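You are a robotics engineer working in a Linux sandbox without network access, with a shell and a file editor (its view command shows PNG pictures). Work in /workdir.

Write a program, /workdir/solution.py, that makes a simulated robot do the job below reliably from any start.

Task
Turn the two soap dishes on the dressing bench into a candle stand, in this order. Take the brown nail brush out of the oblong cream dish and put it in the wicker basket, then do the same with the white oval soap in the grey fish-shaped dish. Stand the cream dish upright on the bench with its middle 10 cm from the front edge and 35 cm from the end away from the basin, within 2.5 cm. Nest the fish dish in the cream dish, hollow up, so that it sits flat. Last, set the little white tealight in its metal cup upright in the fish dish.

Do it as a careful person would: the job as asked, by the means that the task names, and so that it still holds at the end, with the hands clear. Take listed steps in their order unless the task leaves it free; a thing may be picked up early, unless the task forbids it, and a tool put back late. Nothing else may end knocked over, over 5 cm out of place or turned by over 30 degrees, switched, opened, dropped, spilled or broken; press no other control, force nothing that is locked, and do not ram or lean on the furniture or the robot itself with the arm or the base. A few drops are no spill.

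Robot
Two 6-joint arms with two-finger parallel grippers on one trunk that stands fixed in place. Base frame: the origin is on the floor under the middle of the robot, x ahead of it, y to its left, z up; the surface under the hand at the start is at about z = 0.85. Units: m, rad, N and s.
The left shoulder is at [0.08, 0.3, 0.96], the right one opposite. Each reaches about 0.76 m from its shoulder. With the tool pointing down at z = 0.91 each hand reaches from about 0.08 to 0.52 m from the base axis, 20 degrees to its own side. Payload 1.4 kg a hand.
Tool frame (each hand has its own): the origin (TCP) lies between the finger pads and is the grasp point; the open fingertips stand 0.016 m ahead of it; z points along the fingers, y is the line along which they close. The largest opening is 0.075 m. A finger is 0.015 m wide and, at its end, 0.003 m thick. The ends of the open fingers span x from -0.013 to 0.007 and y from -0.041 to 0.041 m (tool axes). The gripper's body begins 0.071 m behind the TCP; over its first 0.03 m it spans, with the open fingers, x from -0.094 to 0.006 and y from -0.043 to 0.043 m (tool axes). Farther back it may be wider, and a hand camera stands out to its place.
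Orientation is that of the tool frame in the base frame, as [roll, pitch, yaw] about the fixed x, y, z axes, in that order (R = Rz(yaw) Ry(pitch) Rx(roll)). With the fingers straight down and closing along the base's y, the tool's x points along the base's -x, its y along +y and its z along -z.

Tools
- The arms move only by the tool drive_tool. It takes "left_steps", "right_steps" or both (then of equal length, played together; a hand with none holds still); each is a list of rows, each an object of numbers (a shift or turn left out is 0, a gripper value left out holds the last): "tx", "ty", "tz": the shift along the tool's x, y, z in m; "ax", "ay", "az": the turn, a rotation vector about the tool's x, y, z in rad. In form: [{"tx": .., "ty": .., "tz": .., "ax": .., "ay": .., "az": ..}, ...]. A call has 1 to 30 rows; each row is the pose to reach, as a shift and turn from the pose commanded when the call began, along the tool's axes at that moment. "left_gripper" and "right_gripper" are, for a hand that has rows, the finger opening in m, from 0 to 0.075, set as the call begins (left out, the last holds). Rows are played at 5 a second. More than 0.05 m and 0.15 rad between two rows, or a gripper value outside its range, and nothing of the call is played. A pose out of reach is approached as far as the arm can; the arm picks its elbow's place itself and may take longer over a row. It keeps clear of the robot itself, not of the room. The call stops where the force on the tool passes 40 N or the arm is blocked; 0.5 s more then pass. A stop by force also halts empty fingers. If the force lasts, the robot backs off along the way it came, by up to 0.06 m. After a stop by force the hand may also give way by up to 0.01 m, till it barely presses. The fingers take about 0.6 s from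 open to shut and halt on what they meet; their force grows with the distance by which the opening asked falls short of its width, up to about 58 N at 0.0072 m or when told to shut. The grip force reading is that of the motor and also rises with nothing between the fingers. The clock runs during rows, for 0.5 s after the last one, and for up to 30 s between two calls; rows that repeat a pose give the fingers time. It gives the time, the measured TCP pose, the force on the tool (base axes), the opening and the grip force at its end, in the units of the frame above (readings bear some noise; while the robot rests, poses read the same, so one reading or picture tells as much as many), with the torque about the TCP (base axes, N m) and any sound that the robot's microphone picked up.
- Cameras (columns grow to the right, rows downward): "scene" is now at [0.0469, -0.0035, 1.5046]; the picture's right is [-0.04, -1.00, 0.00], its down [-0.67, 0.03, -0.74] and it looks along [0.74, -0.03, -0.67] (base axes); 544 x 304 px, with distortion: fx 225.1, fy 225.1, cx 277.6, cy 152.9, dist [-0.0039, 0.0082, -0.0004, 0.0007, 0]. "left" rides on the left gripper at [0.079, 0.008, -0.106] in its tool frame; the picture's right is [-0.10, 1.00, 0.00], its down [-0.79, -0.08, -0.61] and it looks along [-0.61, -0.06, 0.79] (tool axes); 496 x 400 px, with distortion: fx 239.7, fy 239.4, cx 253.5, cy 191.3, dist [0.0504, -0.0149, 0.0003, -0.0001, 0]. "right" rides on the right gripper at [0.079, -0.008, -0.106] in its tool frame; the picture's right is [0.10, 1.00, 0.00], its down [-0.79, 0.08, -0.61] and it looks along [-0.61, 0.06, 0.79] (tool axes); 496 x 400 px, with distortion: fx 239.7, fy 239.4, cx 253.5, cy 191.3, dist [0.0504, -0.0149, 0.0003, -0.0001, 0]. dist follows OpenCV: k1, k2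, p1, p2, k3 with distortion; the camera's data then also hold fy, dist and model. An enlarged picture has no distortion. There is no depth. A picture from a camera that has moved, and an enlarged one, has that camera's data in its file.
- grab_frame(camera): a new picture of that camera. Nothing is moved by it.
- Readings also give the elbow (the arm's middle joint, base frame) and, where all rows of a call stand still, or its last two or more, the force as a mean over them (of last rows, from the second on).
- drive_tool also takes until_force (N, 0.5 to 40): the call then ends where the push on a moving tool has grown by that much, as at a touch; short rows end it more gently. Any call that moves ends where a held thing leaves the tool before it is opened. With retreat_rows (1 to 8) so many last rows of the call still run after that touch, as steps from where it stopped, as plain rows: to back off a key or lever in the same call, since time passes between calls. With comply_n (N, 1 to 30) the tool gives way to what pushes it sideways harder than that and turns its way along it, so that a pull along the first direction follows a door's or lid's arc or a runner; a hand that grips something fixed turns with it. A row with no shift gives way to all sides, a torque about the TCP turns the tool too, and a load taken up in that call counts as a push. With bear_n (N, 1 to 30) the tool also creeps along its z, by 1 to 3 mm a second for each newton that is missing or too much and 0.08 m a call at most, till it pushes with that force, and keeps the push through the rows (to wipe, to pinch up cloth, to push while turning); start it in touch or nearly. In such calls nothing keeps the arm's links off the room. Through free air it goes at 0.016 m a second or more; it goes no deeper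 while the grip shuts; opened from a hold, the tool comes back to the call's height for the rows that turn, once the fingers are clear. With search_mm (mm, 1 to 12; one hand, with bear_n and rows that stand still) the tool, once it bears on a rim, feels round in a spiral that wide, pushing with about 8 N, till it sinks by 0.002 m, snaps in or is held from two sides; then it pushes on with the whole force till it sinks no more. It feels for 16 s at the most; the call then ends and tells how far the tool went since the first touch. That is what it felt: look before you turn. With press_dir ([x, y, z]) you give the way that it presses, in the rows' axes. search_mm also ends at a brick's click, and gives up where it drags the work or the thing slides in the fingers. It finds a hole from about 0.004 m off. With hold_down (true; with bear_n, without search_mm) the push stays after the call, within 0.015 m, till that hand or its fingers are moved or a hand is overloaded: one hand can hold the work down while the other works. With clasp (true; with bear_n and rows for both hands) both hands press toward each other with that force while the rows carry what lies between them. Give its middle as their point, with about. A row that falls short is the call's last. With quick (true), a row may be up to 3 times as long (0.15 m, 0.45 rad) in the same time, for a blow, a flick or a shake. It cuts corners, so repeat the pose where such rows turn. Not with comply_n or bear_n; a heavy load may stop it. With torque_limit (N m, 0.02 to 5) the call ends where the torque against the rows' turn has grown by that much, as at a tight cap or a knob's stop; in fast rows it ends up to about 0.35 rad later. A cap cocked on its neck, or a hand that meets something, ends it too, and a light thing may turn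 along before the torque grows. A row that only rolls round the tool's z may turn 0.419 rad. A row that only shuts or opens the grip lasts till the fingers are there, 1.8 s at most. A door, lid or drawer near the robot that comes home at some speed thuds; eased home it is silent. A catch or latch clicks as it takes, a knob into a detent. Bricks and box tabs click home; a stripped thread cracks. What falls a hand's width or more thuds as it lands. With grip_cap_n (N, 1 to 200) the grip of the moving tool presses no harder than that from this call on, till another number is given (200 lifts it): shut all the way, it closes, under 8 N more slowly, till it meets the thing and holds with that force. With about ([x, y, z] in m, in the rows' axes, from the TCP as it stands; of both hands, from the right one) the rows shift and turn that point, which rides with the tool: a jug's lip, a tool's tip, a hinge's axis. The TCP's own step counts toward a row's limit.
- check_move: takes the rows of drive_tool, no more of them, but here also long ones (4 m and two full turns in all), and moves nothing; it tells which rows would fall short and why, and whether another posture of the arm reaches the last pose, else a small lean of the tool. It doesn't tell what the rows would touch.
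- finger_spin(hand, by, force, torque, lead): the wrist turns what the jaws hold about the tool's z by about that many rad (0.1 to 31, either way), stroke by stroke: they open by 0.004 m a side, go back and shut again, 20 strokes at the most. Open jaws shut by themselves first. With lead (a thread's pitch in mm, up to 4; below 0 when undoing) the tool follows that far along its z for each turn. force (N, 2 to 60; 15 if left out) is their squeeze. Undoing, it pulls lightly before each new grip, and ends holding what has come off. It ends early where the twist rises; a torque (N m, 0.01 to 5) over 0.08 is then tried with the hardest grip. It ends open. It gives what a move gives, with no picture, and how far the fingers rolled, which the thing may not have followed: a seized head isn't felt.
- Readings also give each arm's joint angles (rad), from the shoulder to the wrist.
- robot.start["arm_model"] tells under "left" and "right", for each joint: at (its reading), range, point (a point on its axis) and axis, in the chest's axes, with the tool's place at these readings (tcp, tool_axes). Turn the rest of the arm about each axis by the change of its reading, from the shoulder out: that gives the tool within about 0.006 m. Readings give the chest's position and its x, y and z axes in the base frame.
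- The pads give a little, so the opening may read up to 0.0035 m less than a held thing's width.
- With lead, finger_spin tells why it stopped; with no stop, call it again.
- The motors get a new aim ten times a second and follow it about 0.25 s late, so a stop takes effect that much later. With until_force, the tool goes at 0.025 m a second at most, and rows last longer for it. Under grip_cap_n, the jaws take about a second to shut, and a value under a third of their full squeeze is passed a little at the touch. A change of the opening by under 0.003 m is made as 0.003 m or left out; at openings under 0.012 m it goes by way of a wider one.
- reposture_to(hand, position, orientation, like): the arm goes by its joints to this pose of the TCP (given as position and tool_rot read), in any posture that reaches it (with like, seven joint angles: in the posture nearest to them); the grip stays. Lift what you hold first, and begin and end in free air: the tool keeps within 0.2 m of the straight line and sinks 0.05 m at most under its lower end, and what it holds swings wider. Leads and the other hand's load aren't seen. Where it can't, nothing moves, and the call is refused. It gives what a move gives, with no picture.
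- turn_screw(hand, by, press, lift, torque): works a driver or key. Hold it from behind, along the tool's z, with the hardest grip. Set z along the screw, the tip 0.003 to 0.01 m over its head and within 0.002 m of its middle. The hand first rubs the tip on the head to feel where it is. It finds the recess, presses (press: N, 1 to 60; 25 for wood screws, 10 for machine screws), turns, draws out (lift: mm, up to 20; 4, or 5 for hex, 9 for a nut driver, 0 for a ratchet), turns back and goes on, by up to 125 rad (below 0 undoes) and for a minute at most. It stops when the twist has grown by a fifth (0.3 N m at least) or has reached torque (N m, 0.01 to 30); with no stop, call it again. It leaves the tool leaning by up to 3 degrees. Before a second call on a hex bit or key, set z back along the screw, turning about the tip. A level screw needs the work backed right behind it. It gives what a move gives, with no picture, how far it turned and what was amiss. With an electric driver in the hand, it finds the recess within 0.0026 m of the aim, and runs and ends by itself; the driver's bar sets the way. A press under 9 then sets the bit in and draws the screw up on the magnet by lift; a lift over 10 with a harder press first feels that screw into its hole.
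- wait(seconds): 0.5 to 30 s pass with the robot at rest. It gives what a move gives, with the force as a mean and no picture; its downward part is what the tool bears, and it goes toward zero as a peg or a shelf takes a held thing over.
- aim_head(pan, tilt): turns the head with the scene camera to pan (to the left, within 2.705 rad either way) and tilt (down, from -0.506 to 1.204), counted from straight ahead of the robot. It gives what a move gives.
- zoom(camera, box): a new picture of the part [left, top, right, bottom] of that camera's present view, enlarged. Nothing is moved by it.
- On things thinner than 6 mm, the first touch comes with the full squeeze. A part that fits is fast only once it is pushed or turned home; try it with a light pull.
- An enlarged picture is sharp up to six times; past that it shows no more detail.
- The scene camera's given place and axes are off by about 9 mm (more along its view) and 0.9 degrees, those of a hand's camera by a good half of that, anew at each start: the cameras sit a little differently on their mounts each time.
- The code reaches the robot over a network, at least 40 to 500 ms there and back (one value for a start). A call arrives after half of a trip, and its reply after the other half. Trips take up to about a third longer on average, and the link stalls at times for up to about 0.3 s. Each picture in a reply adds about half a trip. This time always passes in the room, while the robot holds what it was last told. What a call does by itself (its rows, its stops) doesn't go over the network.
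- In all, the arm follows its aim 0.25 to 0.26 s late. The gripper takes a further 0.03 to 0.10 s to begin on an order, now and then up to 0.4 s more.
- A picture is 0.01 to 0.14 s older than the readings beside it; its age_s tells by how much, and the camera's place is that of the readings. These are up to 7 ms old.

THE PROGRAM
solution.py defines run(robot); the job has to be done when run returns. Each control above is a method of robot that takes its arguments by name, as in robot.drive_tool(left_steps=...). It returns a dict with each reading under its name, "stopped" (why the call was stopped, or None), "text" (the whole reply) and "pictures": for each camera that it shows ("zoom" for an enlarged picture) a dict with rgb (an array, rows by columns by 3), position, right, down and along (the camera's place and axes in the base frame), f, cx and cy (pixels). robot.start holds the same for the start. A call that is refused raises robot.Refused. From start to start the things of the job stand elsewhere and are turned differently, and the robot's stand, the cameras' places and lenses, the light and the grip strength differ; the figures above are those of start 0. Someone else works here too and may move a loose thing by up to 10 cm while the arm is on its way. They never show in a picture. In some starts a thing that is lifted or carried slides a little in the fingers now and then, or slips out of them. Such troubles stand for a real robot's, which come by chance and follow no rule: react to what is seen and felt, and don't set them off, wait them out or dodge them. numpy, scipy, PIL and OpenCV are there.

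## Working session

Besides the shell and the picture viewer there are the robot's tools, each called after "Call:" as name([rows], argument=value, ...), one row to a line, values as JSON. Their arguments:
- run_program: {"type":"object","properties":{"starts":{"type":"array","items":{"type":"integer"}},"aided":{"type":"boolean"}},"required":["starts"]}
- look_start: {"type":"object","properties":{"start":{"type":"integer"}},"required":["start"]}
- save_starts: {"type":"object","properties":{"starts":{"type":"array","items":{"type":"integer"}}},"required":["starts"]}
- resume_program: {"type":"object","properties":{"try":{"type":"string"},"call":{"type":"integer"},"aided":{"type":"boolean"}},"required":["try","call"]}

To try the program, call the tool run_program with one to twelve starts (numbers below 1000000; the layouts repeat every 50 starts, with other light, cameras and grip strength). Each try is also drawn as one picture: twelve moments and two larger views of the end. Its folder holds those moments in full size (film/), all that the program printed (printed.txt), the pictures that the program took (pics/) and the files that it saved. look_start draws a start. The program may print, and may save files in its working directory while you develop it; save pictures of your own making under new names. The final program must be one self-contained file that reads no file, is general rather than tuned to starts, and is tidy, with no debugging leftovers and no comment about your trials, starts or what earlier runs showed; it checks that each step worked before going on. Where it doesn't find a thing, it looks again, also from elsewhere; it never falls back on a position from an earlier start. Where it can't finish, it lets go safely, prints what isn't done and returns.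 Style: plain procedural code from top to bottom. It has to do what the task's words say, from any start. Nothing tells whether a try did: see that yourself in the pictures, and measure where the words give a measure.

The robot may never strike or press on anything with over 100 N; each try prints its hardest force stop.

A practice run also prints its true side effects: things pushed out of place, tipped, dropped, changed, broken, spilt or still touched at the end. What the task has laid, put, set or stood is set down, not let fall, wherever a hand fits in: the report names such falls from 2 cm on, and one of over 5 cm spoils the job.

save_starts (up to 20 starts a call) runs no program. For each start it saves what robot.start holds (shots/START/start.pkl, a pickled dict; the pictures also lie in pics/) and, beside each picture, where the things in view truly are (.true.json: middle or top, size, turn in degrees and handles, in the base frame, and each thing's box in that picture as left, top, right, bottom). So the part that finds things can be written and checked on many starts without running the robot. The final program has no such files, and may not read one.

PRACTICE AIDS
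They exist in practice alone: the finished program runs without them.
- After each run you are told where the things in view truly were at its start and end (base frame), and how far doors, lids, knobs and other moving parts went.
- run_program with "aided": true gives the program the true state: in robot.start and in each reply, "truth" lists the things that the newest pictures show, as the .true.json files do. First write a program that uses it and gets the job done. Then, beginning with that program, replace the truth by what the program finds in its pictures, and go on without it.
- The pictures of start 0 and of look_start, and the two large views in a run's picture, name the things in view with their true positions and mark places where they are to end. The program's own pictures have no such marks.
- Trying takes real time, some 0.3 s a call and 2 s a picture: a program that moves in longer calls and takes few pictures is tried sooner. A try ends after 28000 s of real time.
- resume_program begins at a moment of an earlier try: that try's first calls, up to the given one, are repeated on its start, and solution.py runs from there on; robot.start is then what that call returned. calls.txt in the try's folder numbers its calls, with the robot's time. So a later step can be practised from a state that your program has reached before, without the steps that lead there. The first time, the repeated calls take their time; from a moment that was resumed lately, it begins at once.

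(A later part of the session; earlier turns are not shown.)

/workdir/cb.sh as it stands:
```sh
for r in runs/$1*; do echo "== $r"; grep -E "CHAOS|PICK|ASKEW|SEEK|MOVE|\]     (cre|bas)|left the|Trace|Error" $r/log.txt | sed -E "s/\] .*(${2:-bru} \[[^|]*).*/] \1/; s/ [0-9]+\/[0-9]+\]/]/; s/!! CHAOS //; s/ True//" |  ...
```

Call:
run_program(starts=[637,640,642,643,644,645,646,647], aided=true)

```text
start 637: the program ran to its end; ended at 278 s after 127 calls; force stops 0; side effects: none; picture: runs/043_start637/film.png
truly, at the start (base frame, m): worn nail brush middle [0.46, -0.08, 0.876], turned 180.0 degrees; guest basket top [0.681, 0.065, 0.858], turned 98.0 degrees; guest soap middle [0.46, 0.2, 0.871], turned -180.0 degrees; soap dish middle [0.46, -0.08, 0.862], turned 180.0 degrees; dressing bench top top [0.74, -0.36, 0.85], turned -180.0 degrees; fish soap dish middle [0.449, 0.2, 0.865], turned 180.0 degrees; soap dish top [0.46, -0.08, 0.86], turned 180.0 degrees; tealight middle [0.496, -0.304, 0.858], turned 155.0 degrees; spa dish top [0.46, 0.2, 0.854], turned 180.0 degrees; bench top left drawer middle [0.574, 0.171, 0.634], slid to 0.0 (shut 0.0, open 0.43); guest basket middle [0.681, 0.065, 0.9], turned 98.0 degrees; comb middle [0.74, -0.49, 0.852], turned 174.0 degrees; face cloth middle [0.789, -0.266, 0.853], its own corners [[0.947, -0.111, 0.853], [0.645, -0.108, 0.853], [0.637, -0.412, 0.853], [0.939, -0.414, 0.853]], 100% lying open; hairbrush middle [0.75, -0.591, 0.87], turned -168.0 degrees; linen cupboard left door middle [0.384, -0.205, 0.449], turned to 0.0 degrees (shut 0.0, open 100.0)
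truly, at the end (base frame, m): worn nail brush middle [0.657, 0.131, 0.871], turned 9.0 degrees; guest basket top [0.686, 0.064, 0.858], turned 99.0 degrees; guest soap middle [0.46, 0.2, 0.871], turned -180.0 degrees; soap dish middle [0.46, -0.08, 0.862], turned 180.0 degrees; dressing bench top top [0.74, -0.36, 0.85], turned -180.0 degrees; fish soap dish middle [0.449, 0.2, 0.865], turned 180.0 degrees; soap dish top [0.46, -0.08, 0.86], turned 180.0 degrees; tealight middle [0.496, -0.304, 0.858], turned 155.0 degrees; spa dish top [0.46, 0.2, 0.854], turned 180.0 degrees; towel warmer door middle [0.477, 0.779, 0.999], turned to 0.0 degrees (shut 0.0, open 110.0)
truly, parts that move: bench top left drawer slides from 0 (shut) to 430 (open) mm: 0 at the start, 0 to 0 on the way, 0 at the end; linen cupboard left door turns from 0 (shut) to 100 (open) degrees: 0 at the start, 0 to 0 on the way, 0 at the end; towel warmer door turns from 0 (shut) to 110 (open) degrees: 0 at the start, 0 to 0 on the way, 0 at the end; towel warmer switch turns from -7 (shut) to 7 (open) degrees: -7 at the start, -7 to -7 on the way, -7 at the end

start 640: the program ran to its end; ended at 171 s after 79 calls; force stops 0; side effects: nail brush was dropped, not set down; worn nail brush was let fall 10 cm into its place; picture: runs/043_start640/film.png
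truly, at the start (base frame, m): worn nail brush middle [0.46, -0.13, 0.876], turned 180.0 degrees; guest basket top [0.65, 0.01, 0.858], turned -90.0 degrees; guest soap middle [0.46, 0.15, 0.871], turned -180.0 degrees; soap dish middle [0.46, -0.13, 0.862], turned 180.0 degrees; fish soap dish middle [0.449, 0.15, 0.865], turned 180.0 degrees; soap dish top [0.46, -0.13, 0.86], turned 180.0 degrees; tealight middle [0.526, -0.242, 0.858], turned 88.0 degrees; spa dish top [0.46, 0.15, 0.854], turned 180.0 degrees; bench top left drawer middle [0.574, 0.121, 0.634], slid to 0.0 (shut 0.0, open 0.43); guest basket middle [0.65, 0.01, 0.9], turned -90.0 degrees; face cloth middle [0.789, -0.316, 0.853], its own corners [[0.947, -0.161, 0.853], [0.645, -0.158, 0.853], [0.637, -0.462, 0.853], [0.939, -0.464, 0.853]], 100% lying open; comb middle [0.74, -0.54, 0.852], turned 174.0 degrees; linen cupboard left door middle [0.384, -0.255, 0.449], turned to 0.0 degrees (shut 0.0, open 100.0)
truly, at the end (base frame, m): worn nail brush middle [0.693, -0.192, 0.869], turned -28.0 degrees; guest basket top [0.65, 0.01, 0.858], turned -90.0 degrees; guest soap middle [0.46, 0.15, 0.871], turned -180.0 degrees; soap dish middle [0.46, -0.131, 0.862], turned -179.0 degrees; dressing bench top top [0.74, -0.41, 0.85], turned -180.0 degrees; fish soap dish middle [0.449, 0.15, 0.865], turned 180.0 degrees; soap dish top [0.46, -0.131, 0.86], turned -179.0 degrees; tealight middle [0.523, -0.242, 0.858], turned 88.0 degrees; spa dish top [0.46, 0.15, 0.854], turned 180.0 degrees; towel warmer switch middle [0.478, 0.58, 0.834], turned to -7.0 degrees (shut -7.0, open 7.0); towel warmer door middle [0.477, 0.729, 0.999], turned to 0.0 degrees (shut 0.0, open 110.0)
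truly, parts that move: bench top left drawer slides from 0 (shut) to 430 (open) mm: 0 at the start, 0 to 0 on the way, 0 at the end; linen cupboard left door turns from 0 (shut) to 100 (open) degrees: 0 at the start, 0 to 0 on the way, 0 at the end; towel warmer door turns from 0 (shut) to 110 (open) degrees: 0 at the start, 0 to 0 on the way, 0 at the end; towel warmer switch turns from -7 (shut) to 7 (open) degrees: -7 at the start, -7 to -7 on the way, -7 at the end
Not done as asked, since it slipped and fell in: put the nail brush in the basket

start 642: the program ran to its end; ended at 292 s after 129 calls; force stops 0; side effects: none; picture: runs/043_start642/film.png
truly, at the start (base frame, m): worn nail brush middle [0.51, -0.08, 0.876], turned 180.0 degrees; guest basket top [0.7, 0.06, 0.858], turned -90.0 degrees; guest soap middle [0.51, 0.2, 0.871], turned -180.0 degrees; soap dish middle [0.51, -0.08, 0.862], turned 180.0 degrees; dressing bench top top [0.79, -0.36, 0.85], turned -180.0 degrees; fish soap dish middle [0.499, 0.2, 0.865], turned 180.0 degrees; soap dish top [0.51, -0.08, 0.86], turned 180.0 degrees; tealight middle [0.636, -0.143, 0.858], turned -13.0 degrees; spa dish top [0.51, 0.2, 0.854], turned 180.0 degrees; bench top left drawer middle [0.624, 0.171, 0.634], slid to 0.0 (shut 0.0, open 0.43); guest basket middle [0.7, 0.06, 0.9], turned -90.0 degrees; comb middle [0.79, -0.49, 0.852], turned 174.0 degrees; face cloth middle [0.839, -0.266, 0.853], its own corners [[0.997, -0.111, 0.853], [0.695, -0.108, 0.853], [0.687, -0.412, 0.853], [0.989, -0.414, 0.853]], 100% lying open
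truly, at the end (base frame, m): worn nail brush middle [0.693, 0.112, 0.871], turned -9.0 degrees; guest basket top [0.701, 0.06, 0.858], turned -90.0 degrees; guest soap middle [0.51, 0.2, 0.871], turned -180.0 degrees; soap dish middle [0.509, -0.079, 0.862], turned 179.0 degrees; dressing bench top top [0.79, -0.36, 0.85], turned -180.0 degrees; fish soap dish middle [0.499, 0.2, 0.865], turned 180.0 degrees; soap dish top [0.509, -0.079, 0.86], turned 179.0 degrees; tealight middle [0.636, -0.143, 0.858], turned -13.0 degrees; spa dish top [0.51, 0.2, 0.854], turned 180.0 degrees; towel warmer switch middle [0.528, 0.63, 0.834], turned to -7.0 degrees (shut -7.0, open 7.0)
truly, parts that move: bench top left drawer slides from 0 (shut) to 430 (open) mm: 0 at the start, 0 to 0 on the way, 0 at the end; towel warmer switch turns from -7 (shut) to 7 (open) degrees: -7 at the start, -7 to -7 on the way, -7 at the end; towel warmer door turns from 0 (shut) to 110 (open) degrees: 0 at the start, 0 to 0 on the way, 0 at the end

start 643: the program ran to its end; ended at 321 s after 146 calls; force stops 0; side effects: none; picture: runs/043_start643/film.png
truly, at the start (base frame, m): worn nail brush middle [0.46, -0.13, 0.876], turned 180.0 degrees; guest basket top [0.65, 0.01, 0.858], turned -90.0 degrees; guest soap middle [0.46, 0.15, 0.871], turned -180.0 degrees; soap dish middle [0.46, -0.13, 0.862], turned 180.0 degrees; fish soap dish middle [0.449, 0.15, 0.865], turned 180.0 degrees; soap dish top [0.46, -0.13, 0.86], turned 180.0 degrees; tealight middle [0.602, -0.286, 0.858], turned -44.0 degrees; spa dish top [0.46, 0.15, 0.854], turned 180.0 degrees; bench top left drawer middle [0.574, 0.121, 0.634], slid to 0.0 (shut 0.0, open 0.43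); guest basket middle [0.65, 0.01, 0.9], turned -90.0 degrees; face cloth middle [0.789, -0.316, 0.853], its own corners [[0.947, -0.161, 0.853], [0.645, -0.158, 0.853], [0.637, -0.462, 0.853], [0.939, -0.464, 0.853]], 100% lying open; comb middle [0.74, -0.54, 0.852], turned 174.0 degrees; linen cupboard left door middle [0.384, -0.255, 0.449], turned to 0.0 degrees (shut 0.0, open 100.0)
truly, at the end (base frame, m): worn nail brush middle [0.674, 0.005, 0.871], turned 78.0 degrees; guest basket top [0.65, 0.01, 0.858], turned -90.0 degrees; guest soap middle [0.46, 0.15, 0.871], turned -180.0 degrees; soap dish middle [0.46, -0.129, 0.862], turned -180.0 degrees; dressing bench top top [0.74, -0.41, 0.85], turned -180.0 degrees; fish soap dish middle [0.449, 0.15, 0.865], turned 180.0 degrees; soap dish top [0.46, -0.129, 0.86], turned -180.0 degrees; tealight middle [0.602, -0.286, 0.858], turned -44.0 degrees; spa dish top [0.46, 0.15, 0.854], turned 180.0 degrees; towel warmer door middle [0.477, 0.729, 0.999], turned to 0.0 degrees (shut 0.0, open 110.0)
truly, parts that move: bench top left drawer slides from 0 (shut) to 430 (open) mm: 0 at the start, 0 to 0 on the way, 0 at the end; linen cupboard left door turns from 0 (shut) to 100 (open) degrees: 0 at the start, 0 to 0 on the way, 0 at the end; towel warmer door turns from 0 (shut) to 110 (open) degrees: 0 at the start, 0 to 0 on the way, 0 at the end; towel warmer switch turns from -7 (shut) to 7 (open) degrees: -7 at the start, -7 to -7 on the way, -7 at the end

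start 644: the program ran to its end; ended at 268 s after 120 calls; force stops 0; side effects: none; picture: runs/043_start644/film.png
truly, at the start (base frame, m): worn nail brush middle [0.41, -0.08, 0.876], turned 180.0 degrees; guest basket top [0.6, 0.06, 0.858], turned -90.0 degrees; guest soap middle [0.41, 0.2, 0.871], turned -180.0 degrees; soap dish middle [0.41, -0.08, 0.862], turned 180.0 degrees; dressing bench top top [0.69, -0.36, 0.85], turned -180.0 degrees; fish soap dish middle [0.399, 0.2, 0.865], turned 180.0 degrees; soap dish top [0.41, -0.08, 0.86], turned 180.0 degrees; tealight middle [0.453, -0.288, 0.858], turned 112.0 degrees; spa dish top [0.41, 0.2, 0.854], turned 180.0 degrees; bench top left drawer middle [0.524, 0.171, 0.634], slid to 0.0 (shut 0.0, open 0.43); guest basket middle [0.6, 0.06, 0.9], turned -90.0 degrees; face cloth middle [0.739, -0.266, 0.853], its own corners [[0.897, -0.111, 0.853], [0.595, -0.108, 0.853], [0.587, -0.412, 0.853], [0.889, -0.414, 0.853]], 100% lying open; comb middle [0.69, -0.49, 0.852], turned 174.0 degrees; hairbrush middle [0.7, -0.591, 0.87], turned -168.0 degrees
truly, at the end (base frame, m): worn nail brush middle [0.597, 0.118, 0.871], turned 1.0 degrees; guest basket top [0.6, 0.06, 0.858], turned -90.0 degrees; guest soap middle [0.41, 0.2, 0.871], turned -180.0 degrees; soap dish middle [0.408, -0.08, 0.862], turned -180.0 degrees; dressing bench top top [0.69, -0.36, 0.85], turned -180.0 degrees; fish soap dish middle [0.399, 0.2, 0.865], turned 180.0 degrees; soap dish top [0.408, -0.08, 0.86], turned -180.0 degrees; tealight middle [0.453, -0.288, 0.858], turned 112.0 degrees; spa dish top [0.41, 0.2, 0.854], turned 180.0 degrees; towel warmer door middle [0.427, 0.779,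 0.999], turned to 0.0 degrees (shut 0.0, open 110.0)
truly, parts that move: bench top left drawer slides from 0 (shut) to 430 (open) mm: 0 at the start, 0 to 0 on the way, 0 at the end; towel warmer door turns from 0 (shut) to 110 (open) degrees: 0 at the start, 0 to 0 on the way, 0 at the end; towel warmer switch turns from -7 (shut) to 7 (open) degrees: -7 at the start, -7 to -7 on the way, -7 at the end

start 645: the program ran to its end; ended at 343 s after 140 calls; force stops 0; side effects: none; picture: runs/043_start645/film.png
truly, at the start (base frame, m): worn nail brush middle [0.51, -0.13, 0.876], turned 180.0 degrees; guest soap middle [0.51, 0.15, 0.871], turned -180.0 degrees; soap dish middle [0.51, -0.13, 0.862], turned 180.0 degrees; fish soap dish middle [0.499, 0.15, 0.865], turned 180.0 degrees; soap dish top [0.51, -0.13, 0.86], turned 180.0 degrees; tealight middle [0.636, -0.209, 0.858], turned -6.0 degrees; spa dish top [0.51, 0.15, 0.854], turned 180.0 degrees; bench top left drawer middle [0.624, 0.121, 0.634], slid to 0.0 (shut 0.0, open 0.43); guest basket middle [0.731, 0.079, 0.9], turned -88.0 degrees; linen cupboard left door middle [0.434, -0.255, 0.449], turned to 0.0 degrees (shut 0.0, open 100.0); face cloth middle [0.839, -0.316, 0.853], its own corners [[0.997, -0.161, 0.853], [0.695, -0.158, 0.853], [0.687, -0.462, 0.853], [0.989, -0.464, 0.853]], 100% lying open
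truly, at the end (base frame, m): worn nail brush middle [0.732, 0.106, 0.871], turned -173.0 degrees; guest soap middle [0.51, 0.15, 0.871], turned -180.0 degrees; soap dish middle [0.509, -0.128, 0.862], turned 179.0 degrees; dressing bench top top [0.79, -0.41, 0.85], turned -180.0 degrees; fish soap dish middle [0.499, 0.15, 0.865], turned 180.0 degrees; soap dish top [0.509, -0.128, 0.86], turned 179.0 degrees; tealight middle [0.636, -0.209, 0.858], turned -6.0 degrees; spa dish top [0.51, 0.15, 0.854], turned 180.0 degrees; towel warmer door middle [0.527, 0.729, 0.999], turned to 0.0 degrees (shut 0.0, open 110.0)
truly, parts that move: bench top left drawer slides from 0 (shut) to 430 (open) mm: 0 at the start, 0 to 0 on the way, 0 at the end; linen cupboard left door turns from 0 (shut) to 100 (open) degrees: 0 at the start, 0 to 0 on the way, 0 at the end; towel warmer door turns from 0 (shut) to 110 (open) degrees: 0 at the start, 0 to 0 on the way, 0 at the end; towel warmer switch turns from -7 (shut) to 7 (open) degrees: -7 at the start, -7 to -7 on the way, -7 at the end

start 646: the program ran to its end; ended at 307 s after 137 calls; force stops 0; side effects: none; picture: runs/043_start646/film.png
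truly, at the start (base frame, m): worn nail brush middle [0.46, -0.08, 0.876], turned 180.0 degrees; guest basket top [0.65, 0.06, 0.858], turned -90.0 degrees; guest soap middle [0.46, 0.2, 0.871], turned -180.0 degrees; soap dish middle [0.46, -0.08, 0.862], turned 180.0 degrees; dressing bench top top [0.74, -0.36, 0.85], turned -180.0 degrees; fish soap dish middle [0.449, 0.2, 0.865], turned 180.0 degrees; soap dish top [0.46, -0.08, 0.86], turned 180.0 degrees; tealight middle [0.578, -0.133, 0.858], turned 127.0 degrees; spa dish top [0.46, 0.2, 0.854], turned 180.0 degrees; bench top left drawer middle [0.574, 0.171, 0.634], slid to 0.0 (shut 0.0, open 0.43); guest basket middle [0.65, 0.06, 0.9], turned -90.0 degrees; comb middle [0.74, -0.49, 0.852], turned 174.0 degrees; face cloth middle [0.789, -0.266, 0.853], its own corners [[0.947, -0.111, 0.853], [0.645, -0.108, 0.853], [0.637, -0.412, 0.853], [0.939, -0.414, 0.853]], 100% lying open; hairbrush middle [0.75, -0.591, 0.87], turned -168.0 degrees; linen cupboard left door middle [0.384, -0.205, 0.449], turned to 0.0 degrees (shut 0.0, open 100.0)
truly, at the end (base frame, m): worn nail brush middle [0.701, 0.07, 0.871], turned 90.0 degrees; guest basket top [0.677, 0.06, 0.858], turned -86.0 degrees; guest soap middle [0.46, 0.2, 0.871], turned -180.0 degrees; soap dish middle [0.46, -0.08, 0.862], turned 180.0 degrees; dressing bench top top [0.74, -0.36, 0.85], turned -180.0 degrees; fish soap dish middle [0.449, 0.2, 0.865], turned 180.0 degrees; soap dish top [0.46, -0.08, 0.86], turned 180.0 degrees; tealight middle [0.578, -0.133, 0.858], turned 127.0 degrees; spa dish top [0.46, 0.2, 0.854], turned 180.0 degrees; towel warmer door middle [0.477, 0.779, 0.999], turned to 0.0 degrees (shut 0.0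, open 110.0)
truly, parts that move: bench top left drawer slides from 0 (shut) to 430 (open) mm: 0 at the start, 0 to 0 on the way, 0 at the end; linen cupboard left door turns from 0 (shut) to 100 (open) degrees: 0 at the start, 0 to 0 on the way, 0 at the end; towel warmer door turns from 0 (shut) to 110 (open) degrees: 0 at the start, 0 to 0 on the way, 0 at the end; towel warmer switch turns from -7 (shut) to 7 (open) degrees: -7 at the start, -7 to -7 on the way, -7 at the end

start 647: the program ran to its end; ended at 528 s after 206 calls; force stops 0; side effects: none; picture: runs/043_start647/film.png
truly, at the start (base frame, m): worn nail brush middle [0.51, -0.13, 0.876], turned 180.0 degrees; guest basket top [0.711, 0.003, 0.858], turned -89.0 degrees; guest soap middle [0.51, 0.15, 0.871], turned -180.0 degrees; soap dish middle [0.51, -0.13, 0.862], turned 180.0 degrees; dressing bench top top [0.79, -0.41, 0.85], turned -180.0 degrees; fish soap dish middle [0.499, 0.15, 0.865], turned 180.0 degrees; soap dish top [0.51, -0.13, 0.86], turned 180.0 degrees; tealight middle [0.581, -0.23, 0.858], turned -88.0 degrees; spa dish top [0.51, 0.15, 0.854], turned 180.0 degrees; bench top left drawer middle [0.624, 0.121, 0.634], slid to 0.0 (shut 0.0, open 0.43); guest basket middle [0.711, 0.003, 0.9], turned -89.0 degrees; linen cupboard left door middle [0.434, -0.255, 0.449], turned to 0.0 degrees (shut 0.0, open 100.0); face cloth middle [0.839, -0.316, 0.853], its own corners [[0.997, -0.161, 0.853], [0.695, -0.158, 0.853], [0.687, -0.462, 0.853], [0.989, -0.464, 0.853]], 100% lying open
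truly, at the end (base frame, m): worn nail brush middle [0.699, 0.037, 0.888], turned -15.0 degrees; guest basket top [0.705, 0.005, 0.858], turned -88.0 degrees; guest soap middle [0.51, 0.15, 0.871], turned -180.0 degrees; soap dish middle [0.692, 0.026, 0.87], turned 172.0 degrees; dressing bench top top [0.79, -0.41, 0.85], turned -180.0 degrees; fish soap dish middle [0.499, 0.15, 0.865], turned 180.0 degrees; soap dish top [0.692, 0.026, 0.868], turned 172.0 degrees; tealight middle [0.581, -0.23, 0.858], turned -88.0 degrees; spa dish top [0.51, 0.15, 0.854], turned 180.0 degrees; towel warmer door middle [0.527, 0.729, 0.999], turned to 0.0 degrees (shut 0.0, open 110.0)
truly, parts that move: bench top left drawer slides from 0 (shut) to 430 (open) mm: 0 at the start, 0 to 0 on the way, 0 at the end; linen cupboard left door turns from 0 (shut) to 100 (open) degrees: 0 at the start, 0 to 0 on the way, 0 at the end; towel warmer door turns from 0 (shut) to 110 (open) degrees: 0 at the start, 0 to 0 on the way, 0 at the end; towel warmer switch turns from -7 (shut) to 7 (open) degrees: -7 at the start, -7 to -7 on the way, -7 at the end
```

```bash
cd /workdir; ls; wc -l p1.py p2.py p3.py p4.py final.py; sh cb.sh 043_start647 bru 60
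```

```text
D.pkl
D2.pkl
S.pkl
S2.pkl
V.pkl
__pycache__
a.txt
a1.txt
a2.txt
a3.txt
a4.txt
b.txt
cb.sh
cfg.py
chaos.py
cnt
dbg.py
dev.py
e1.py
e2.py
e3.py
e4.py
e5.py
e6.py
e7.py
ed1.py
ed2.py
ed3.py
ed4.py
ev.sh
ex.py
exlib.py
final.py
grid.py
kin.py
lib.py
mk.sh
mont.py
o.png
old
p1.py
p1_keep.py
p1_param.py
p2.py
p3.py
p4.py
pics
reach.py
rep.py
runs
shots
sl.sh
solution.py
sr.sh
start0
sub.py
t1.py
t10.py
t11.py
t12.py
t13.py
t14.py
t15.py
t16.py
t17.py
t18.py
t19.py
t2.py
t20.py
t21.py
t22.py
t23.py
t24.py
t25.py
t26.py
t27.py
t28.py
t29.py
t3.py
t30.py
t31.py
t32.py
t33.py
t34.py
t35.py
t36.py
t37.py
t38.py
t39.py
t4.py
t40.py
t41.py
t42.py
t43.py
t44.py
t5.py
t6.py
t7.py
t8.py
t9.py
tab.py
vis.py
   483 p1.py
   188 p2.py
   199 p3.py
   562 p4.py
  1432 final.py
  2864 total
== runs/043_start647
[9] bru [0.51, -0.13, 0.876] y180.0 t0 ;[9] MOVE brush right basket [0.0, 0.0] 1.53;[18] PICK brush 0.0354;[22] drop brush (533.0 -112.8 984.0 y0 l4.3);[31] bru [0.542, -0.103, 0.887] y-171.0 t0 ;[31] MOVE brush right basket [0.0, 0.0] 2.03;[33] PICK brush False 0.075;[41] bru [0.542, -0.103, 0.887] y-171.0 t0 ;[41] MOVE brush left basket [0.0, 0.0] 3.05;[45]   ASKEW brush 0.60 (551.5 -121.9 869.4 y2 l86.1);[46] PICK brush False 0.062;[56] bru [0.542, -0.103, 0.887] y-171.0 t0 ;[56] MOVE brush right basket [0.0, 0.0] 2.03;[58] PICK brush False 0.075;[66] bru [0.542, -0.103, 0.887] y-171.0 t0 ;[66] MOVE brush left basket [0.0, 0.0] 1.99;[70]   ASKEW brush 0.58 (531.4 -108.6 869.5 y7 l4.0);[91] PICK brush 0.0354;[95] drop brush (531.2 -107.9 927.5 y7 l3.7);[106] bru [0.527, -0.109, 0.885] y-161.0 t17 ;[106] MOVE brush right basket [0.0, 0.0] 2.56;[108] PICK brush False 0.075;[116] bru [0.527, -0.109, 0.885] y-161.0 t17 ;[116] MOVE brush right basket [0.0, 0.0] 2.84;[118] PICK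 brush False 0.075;[126] bru [0.527, -0.109, 0.885] y-161.0 t17 ;[126] MOVE brush right basket [0.0, 0.0] 3.14;[128]   ASKEW brush 0.69 (503.7 -125.6 880.3 y26 l82.1);[132]   ASKEW brush 0.53 (498.5 -126.5 878.3 y36 l77.4);[139] PICK brush False 0.0;[148] bru [0.522, -0.104, 0.885] y-158.0 t17 ;[148] MOVE brush right basket [0.0, 0.0] 3.58;[150]   ASKEW brush 0.65 (511.8 -106.3 870.4 y23 l13.7);[157] PICK brush 0.0355;[161] drop brush (590.5 -79.6 986.7 y16 l13.9);[170]   ASKEW brush 0.79 (495.8 -94.9 877.9 y-1 l72.7);[170] bru [0.508, -0.116, 0.88] y1.0 t101 ;[170] MOVE brush left basket [0.0, 0.0] 2.73;[182] PICK brush 0.0401;[206] bru [0.699, 0.037, 0.888] y-15.0 t102 ;
```

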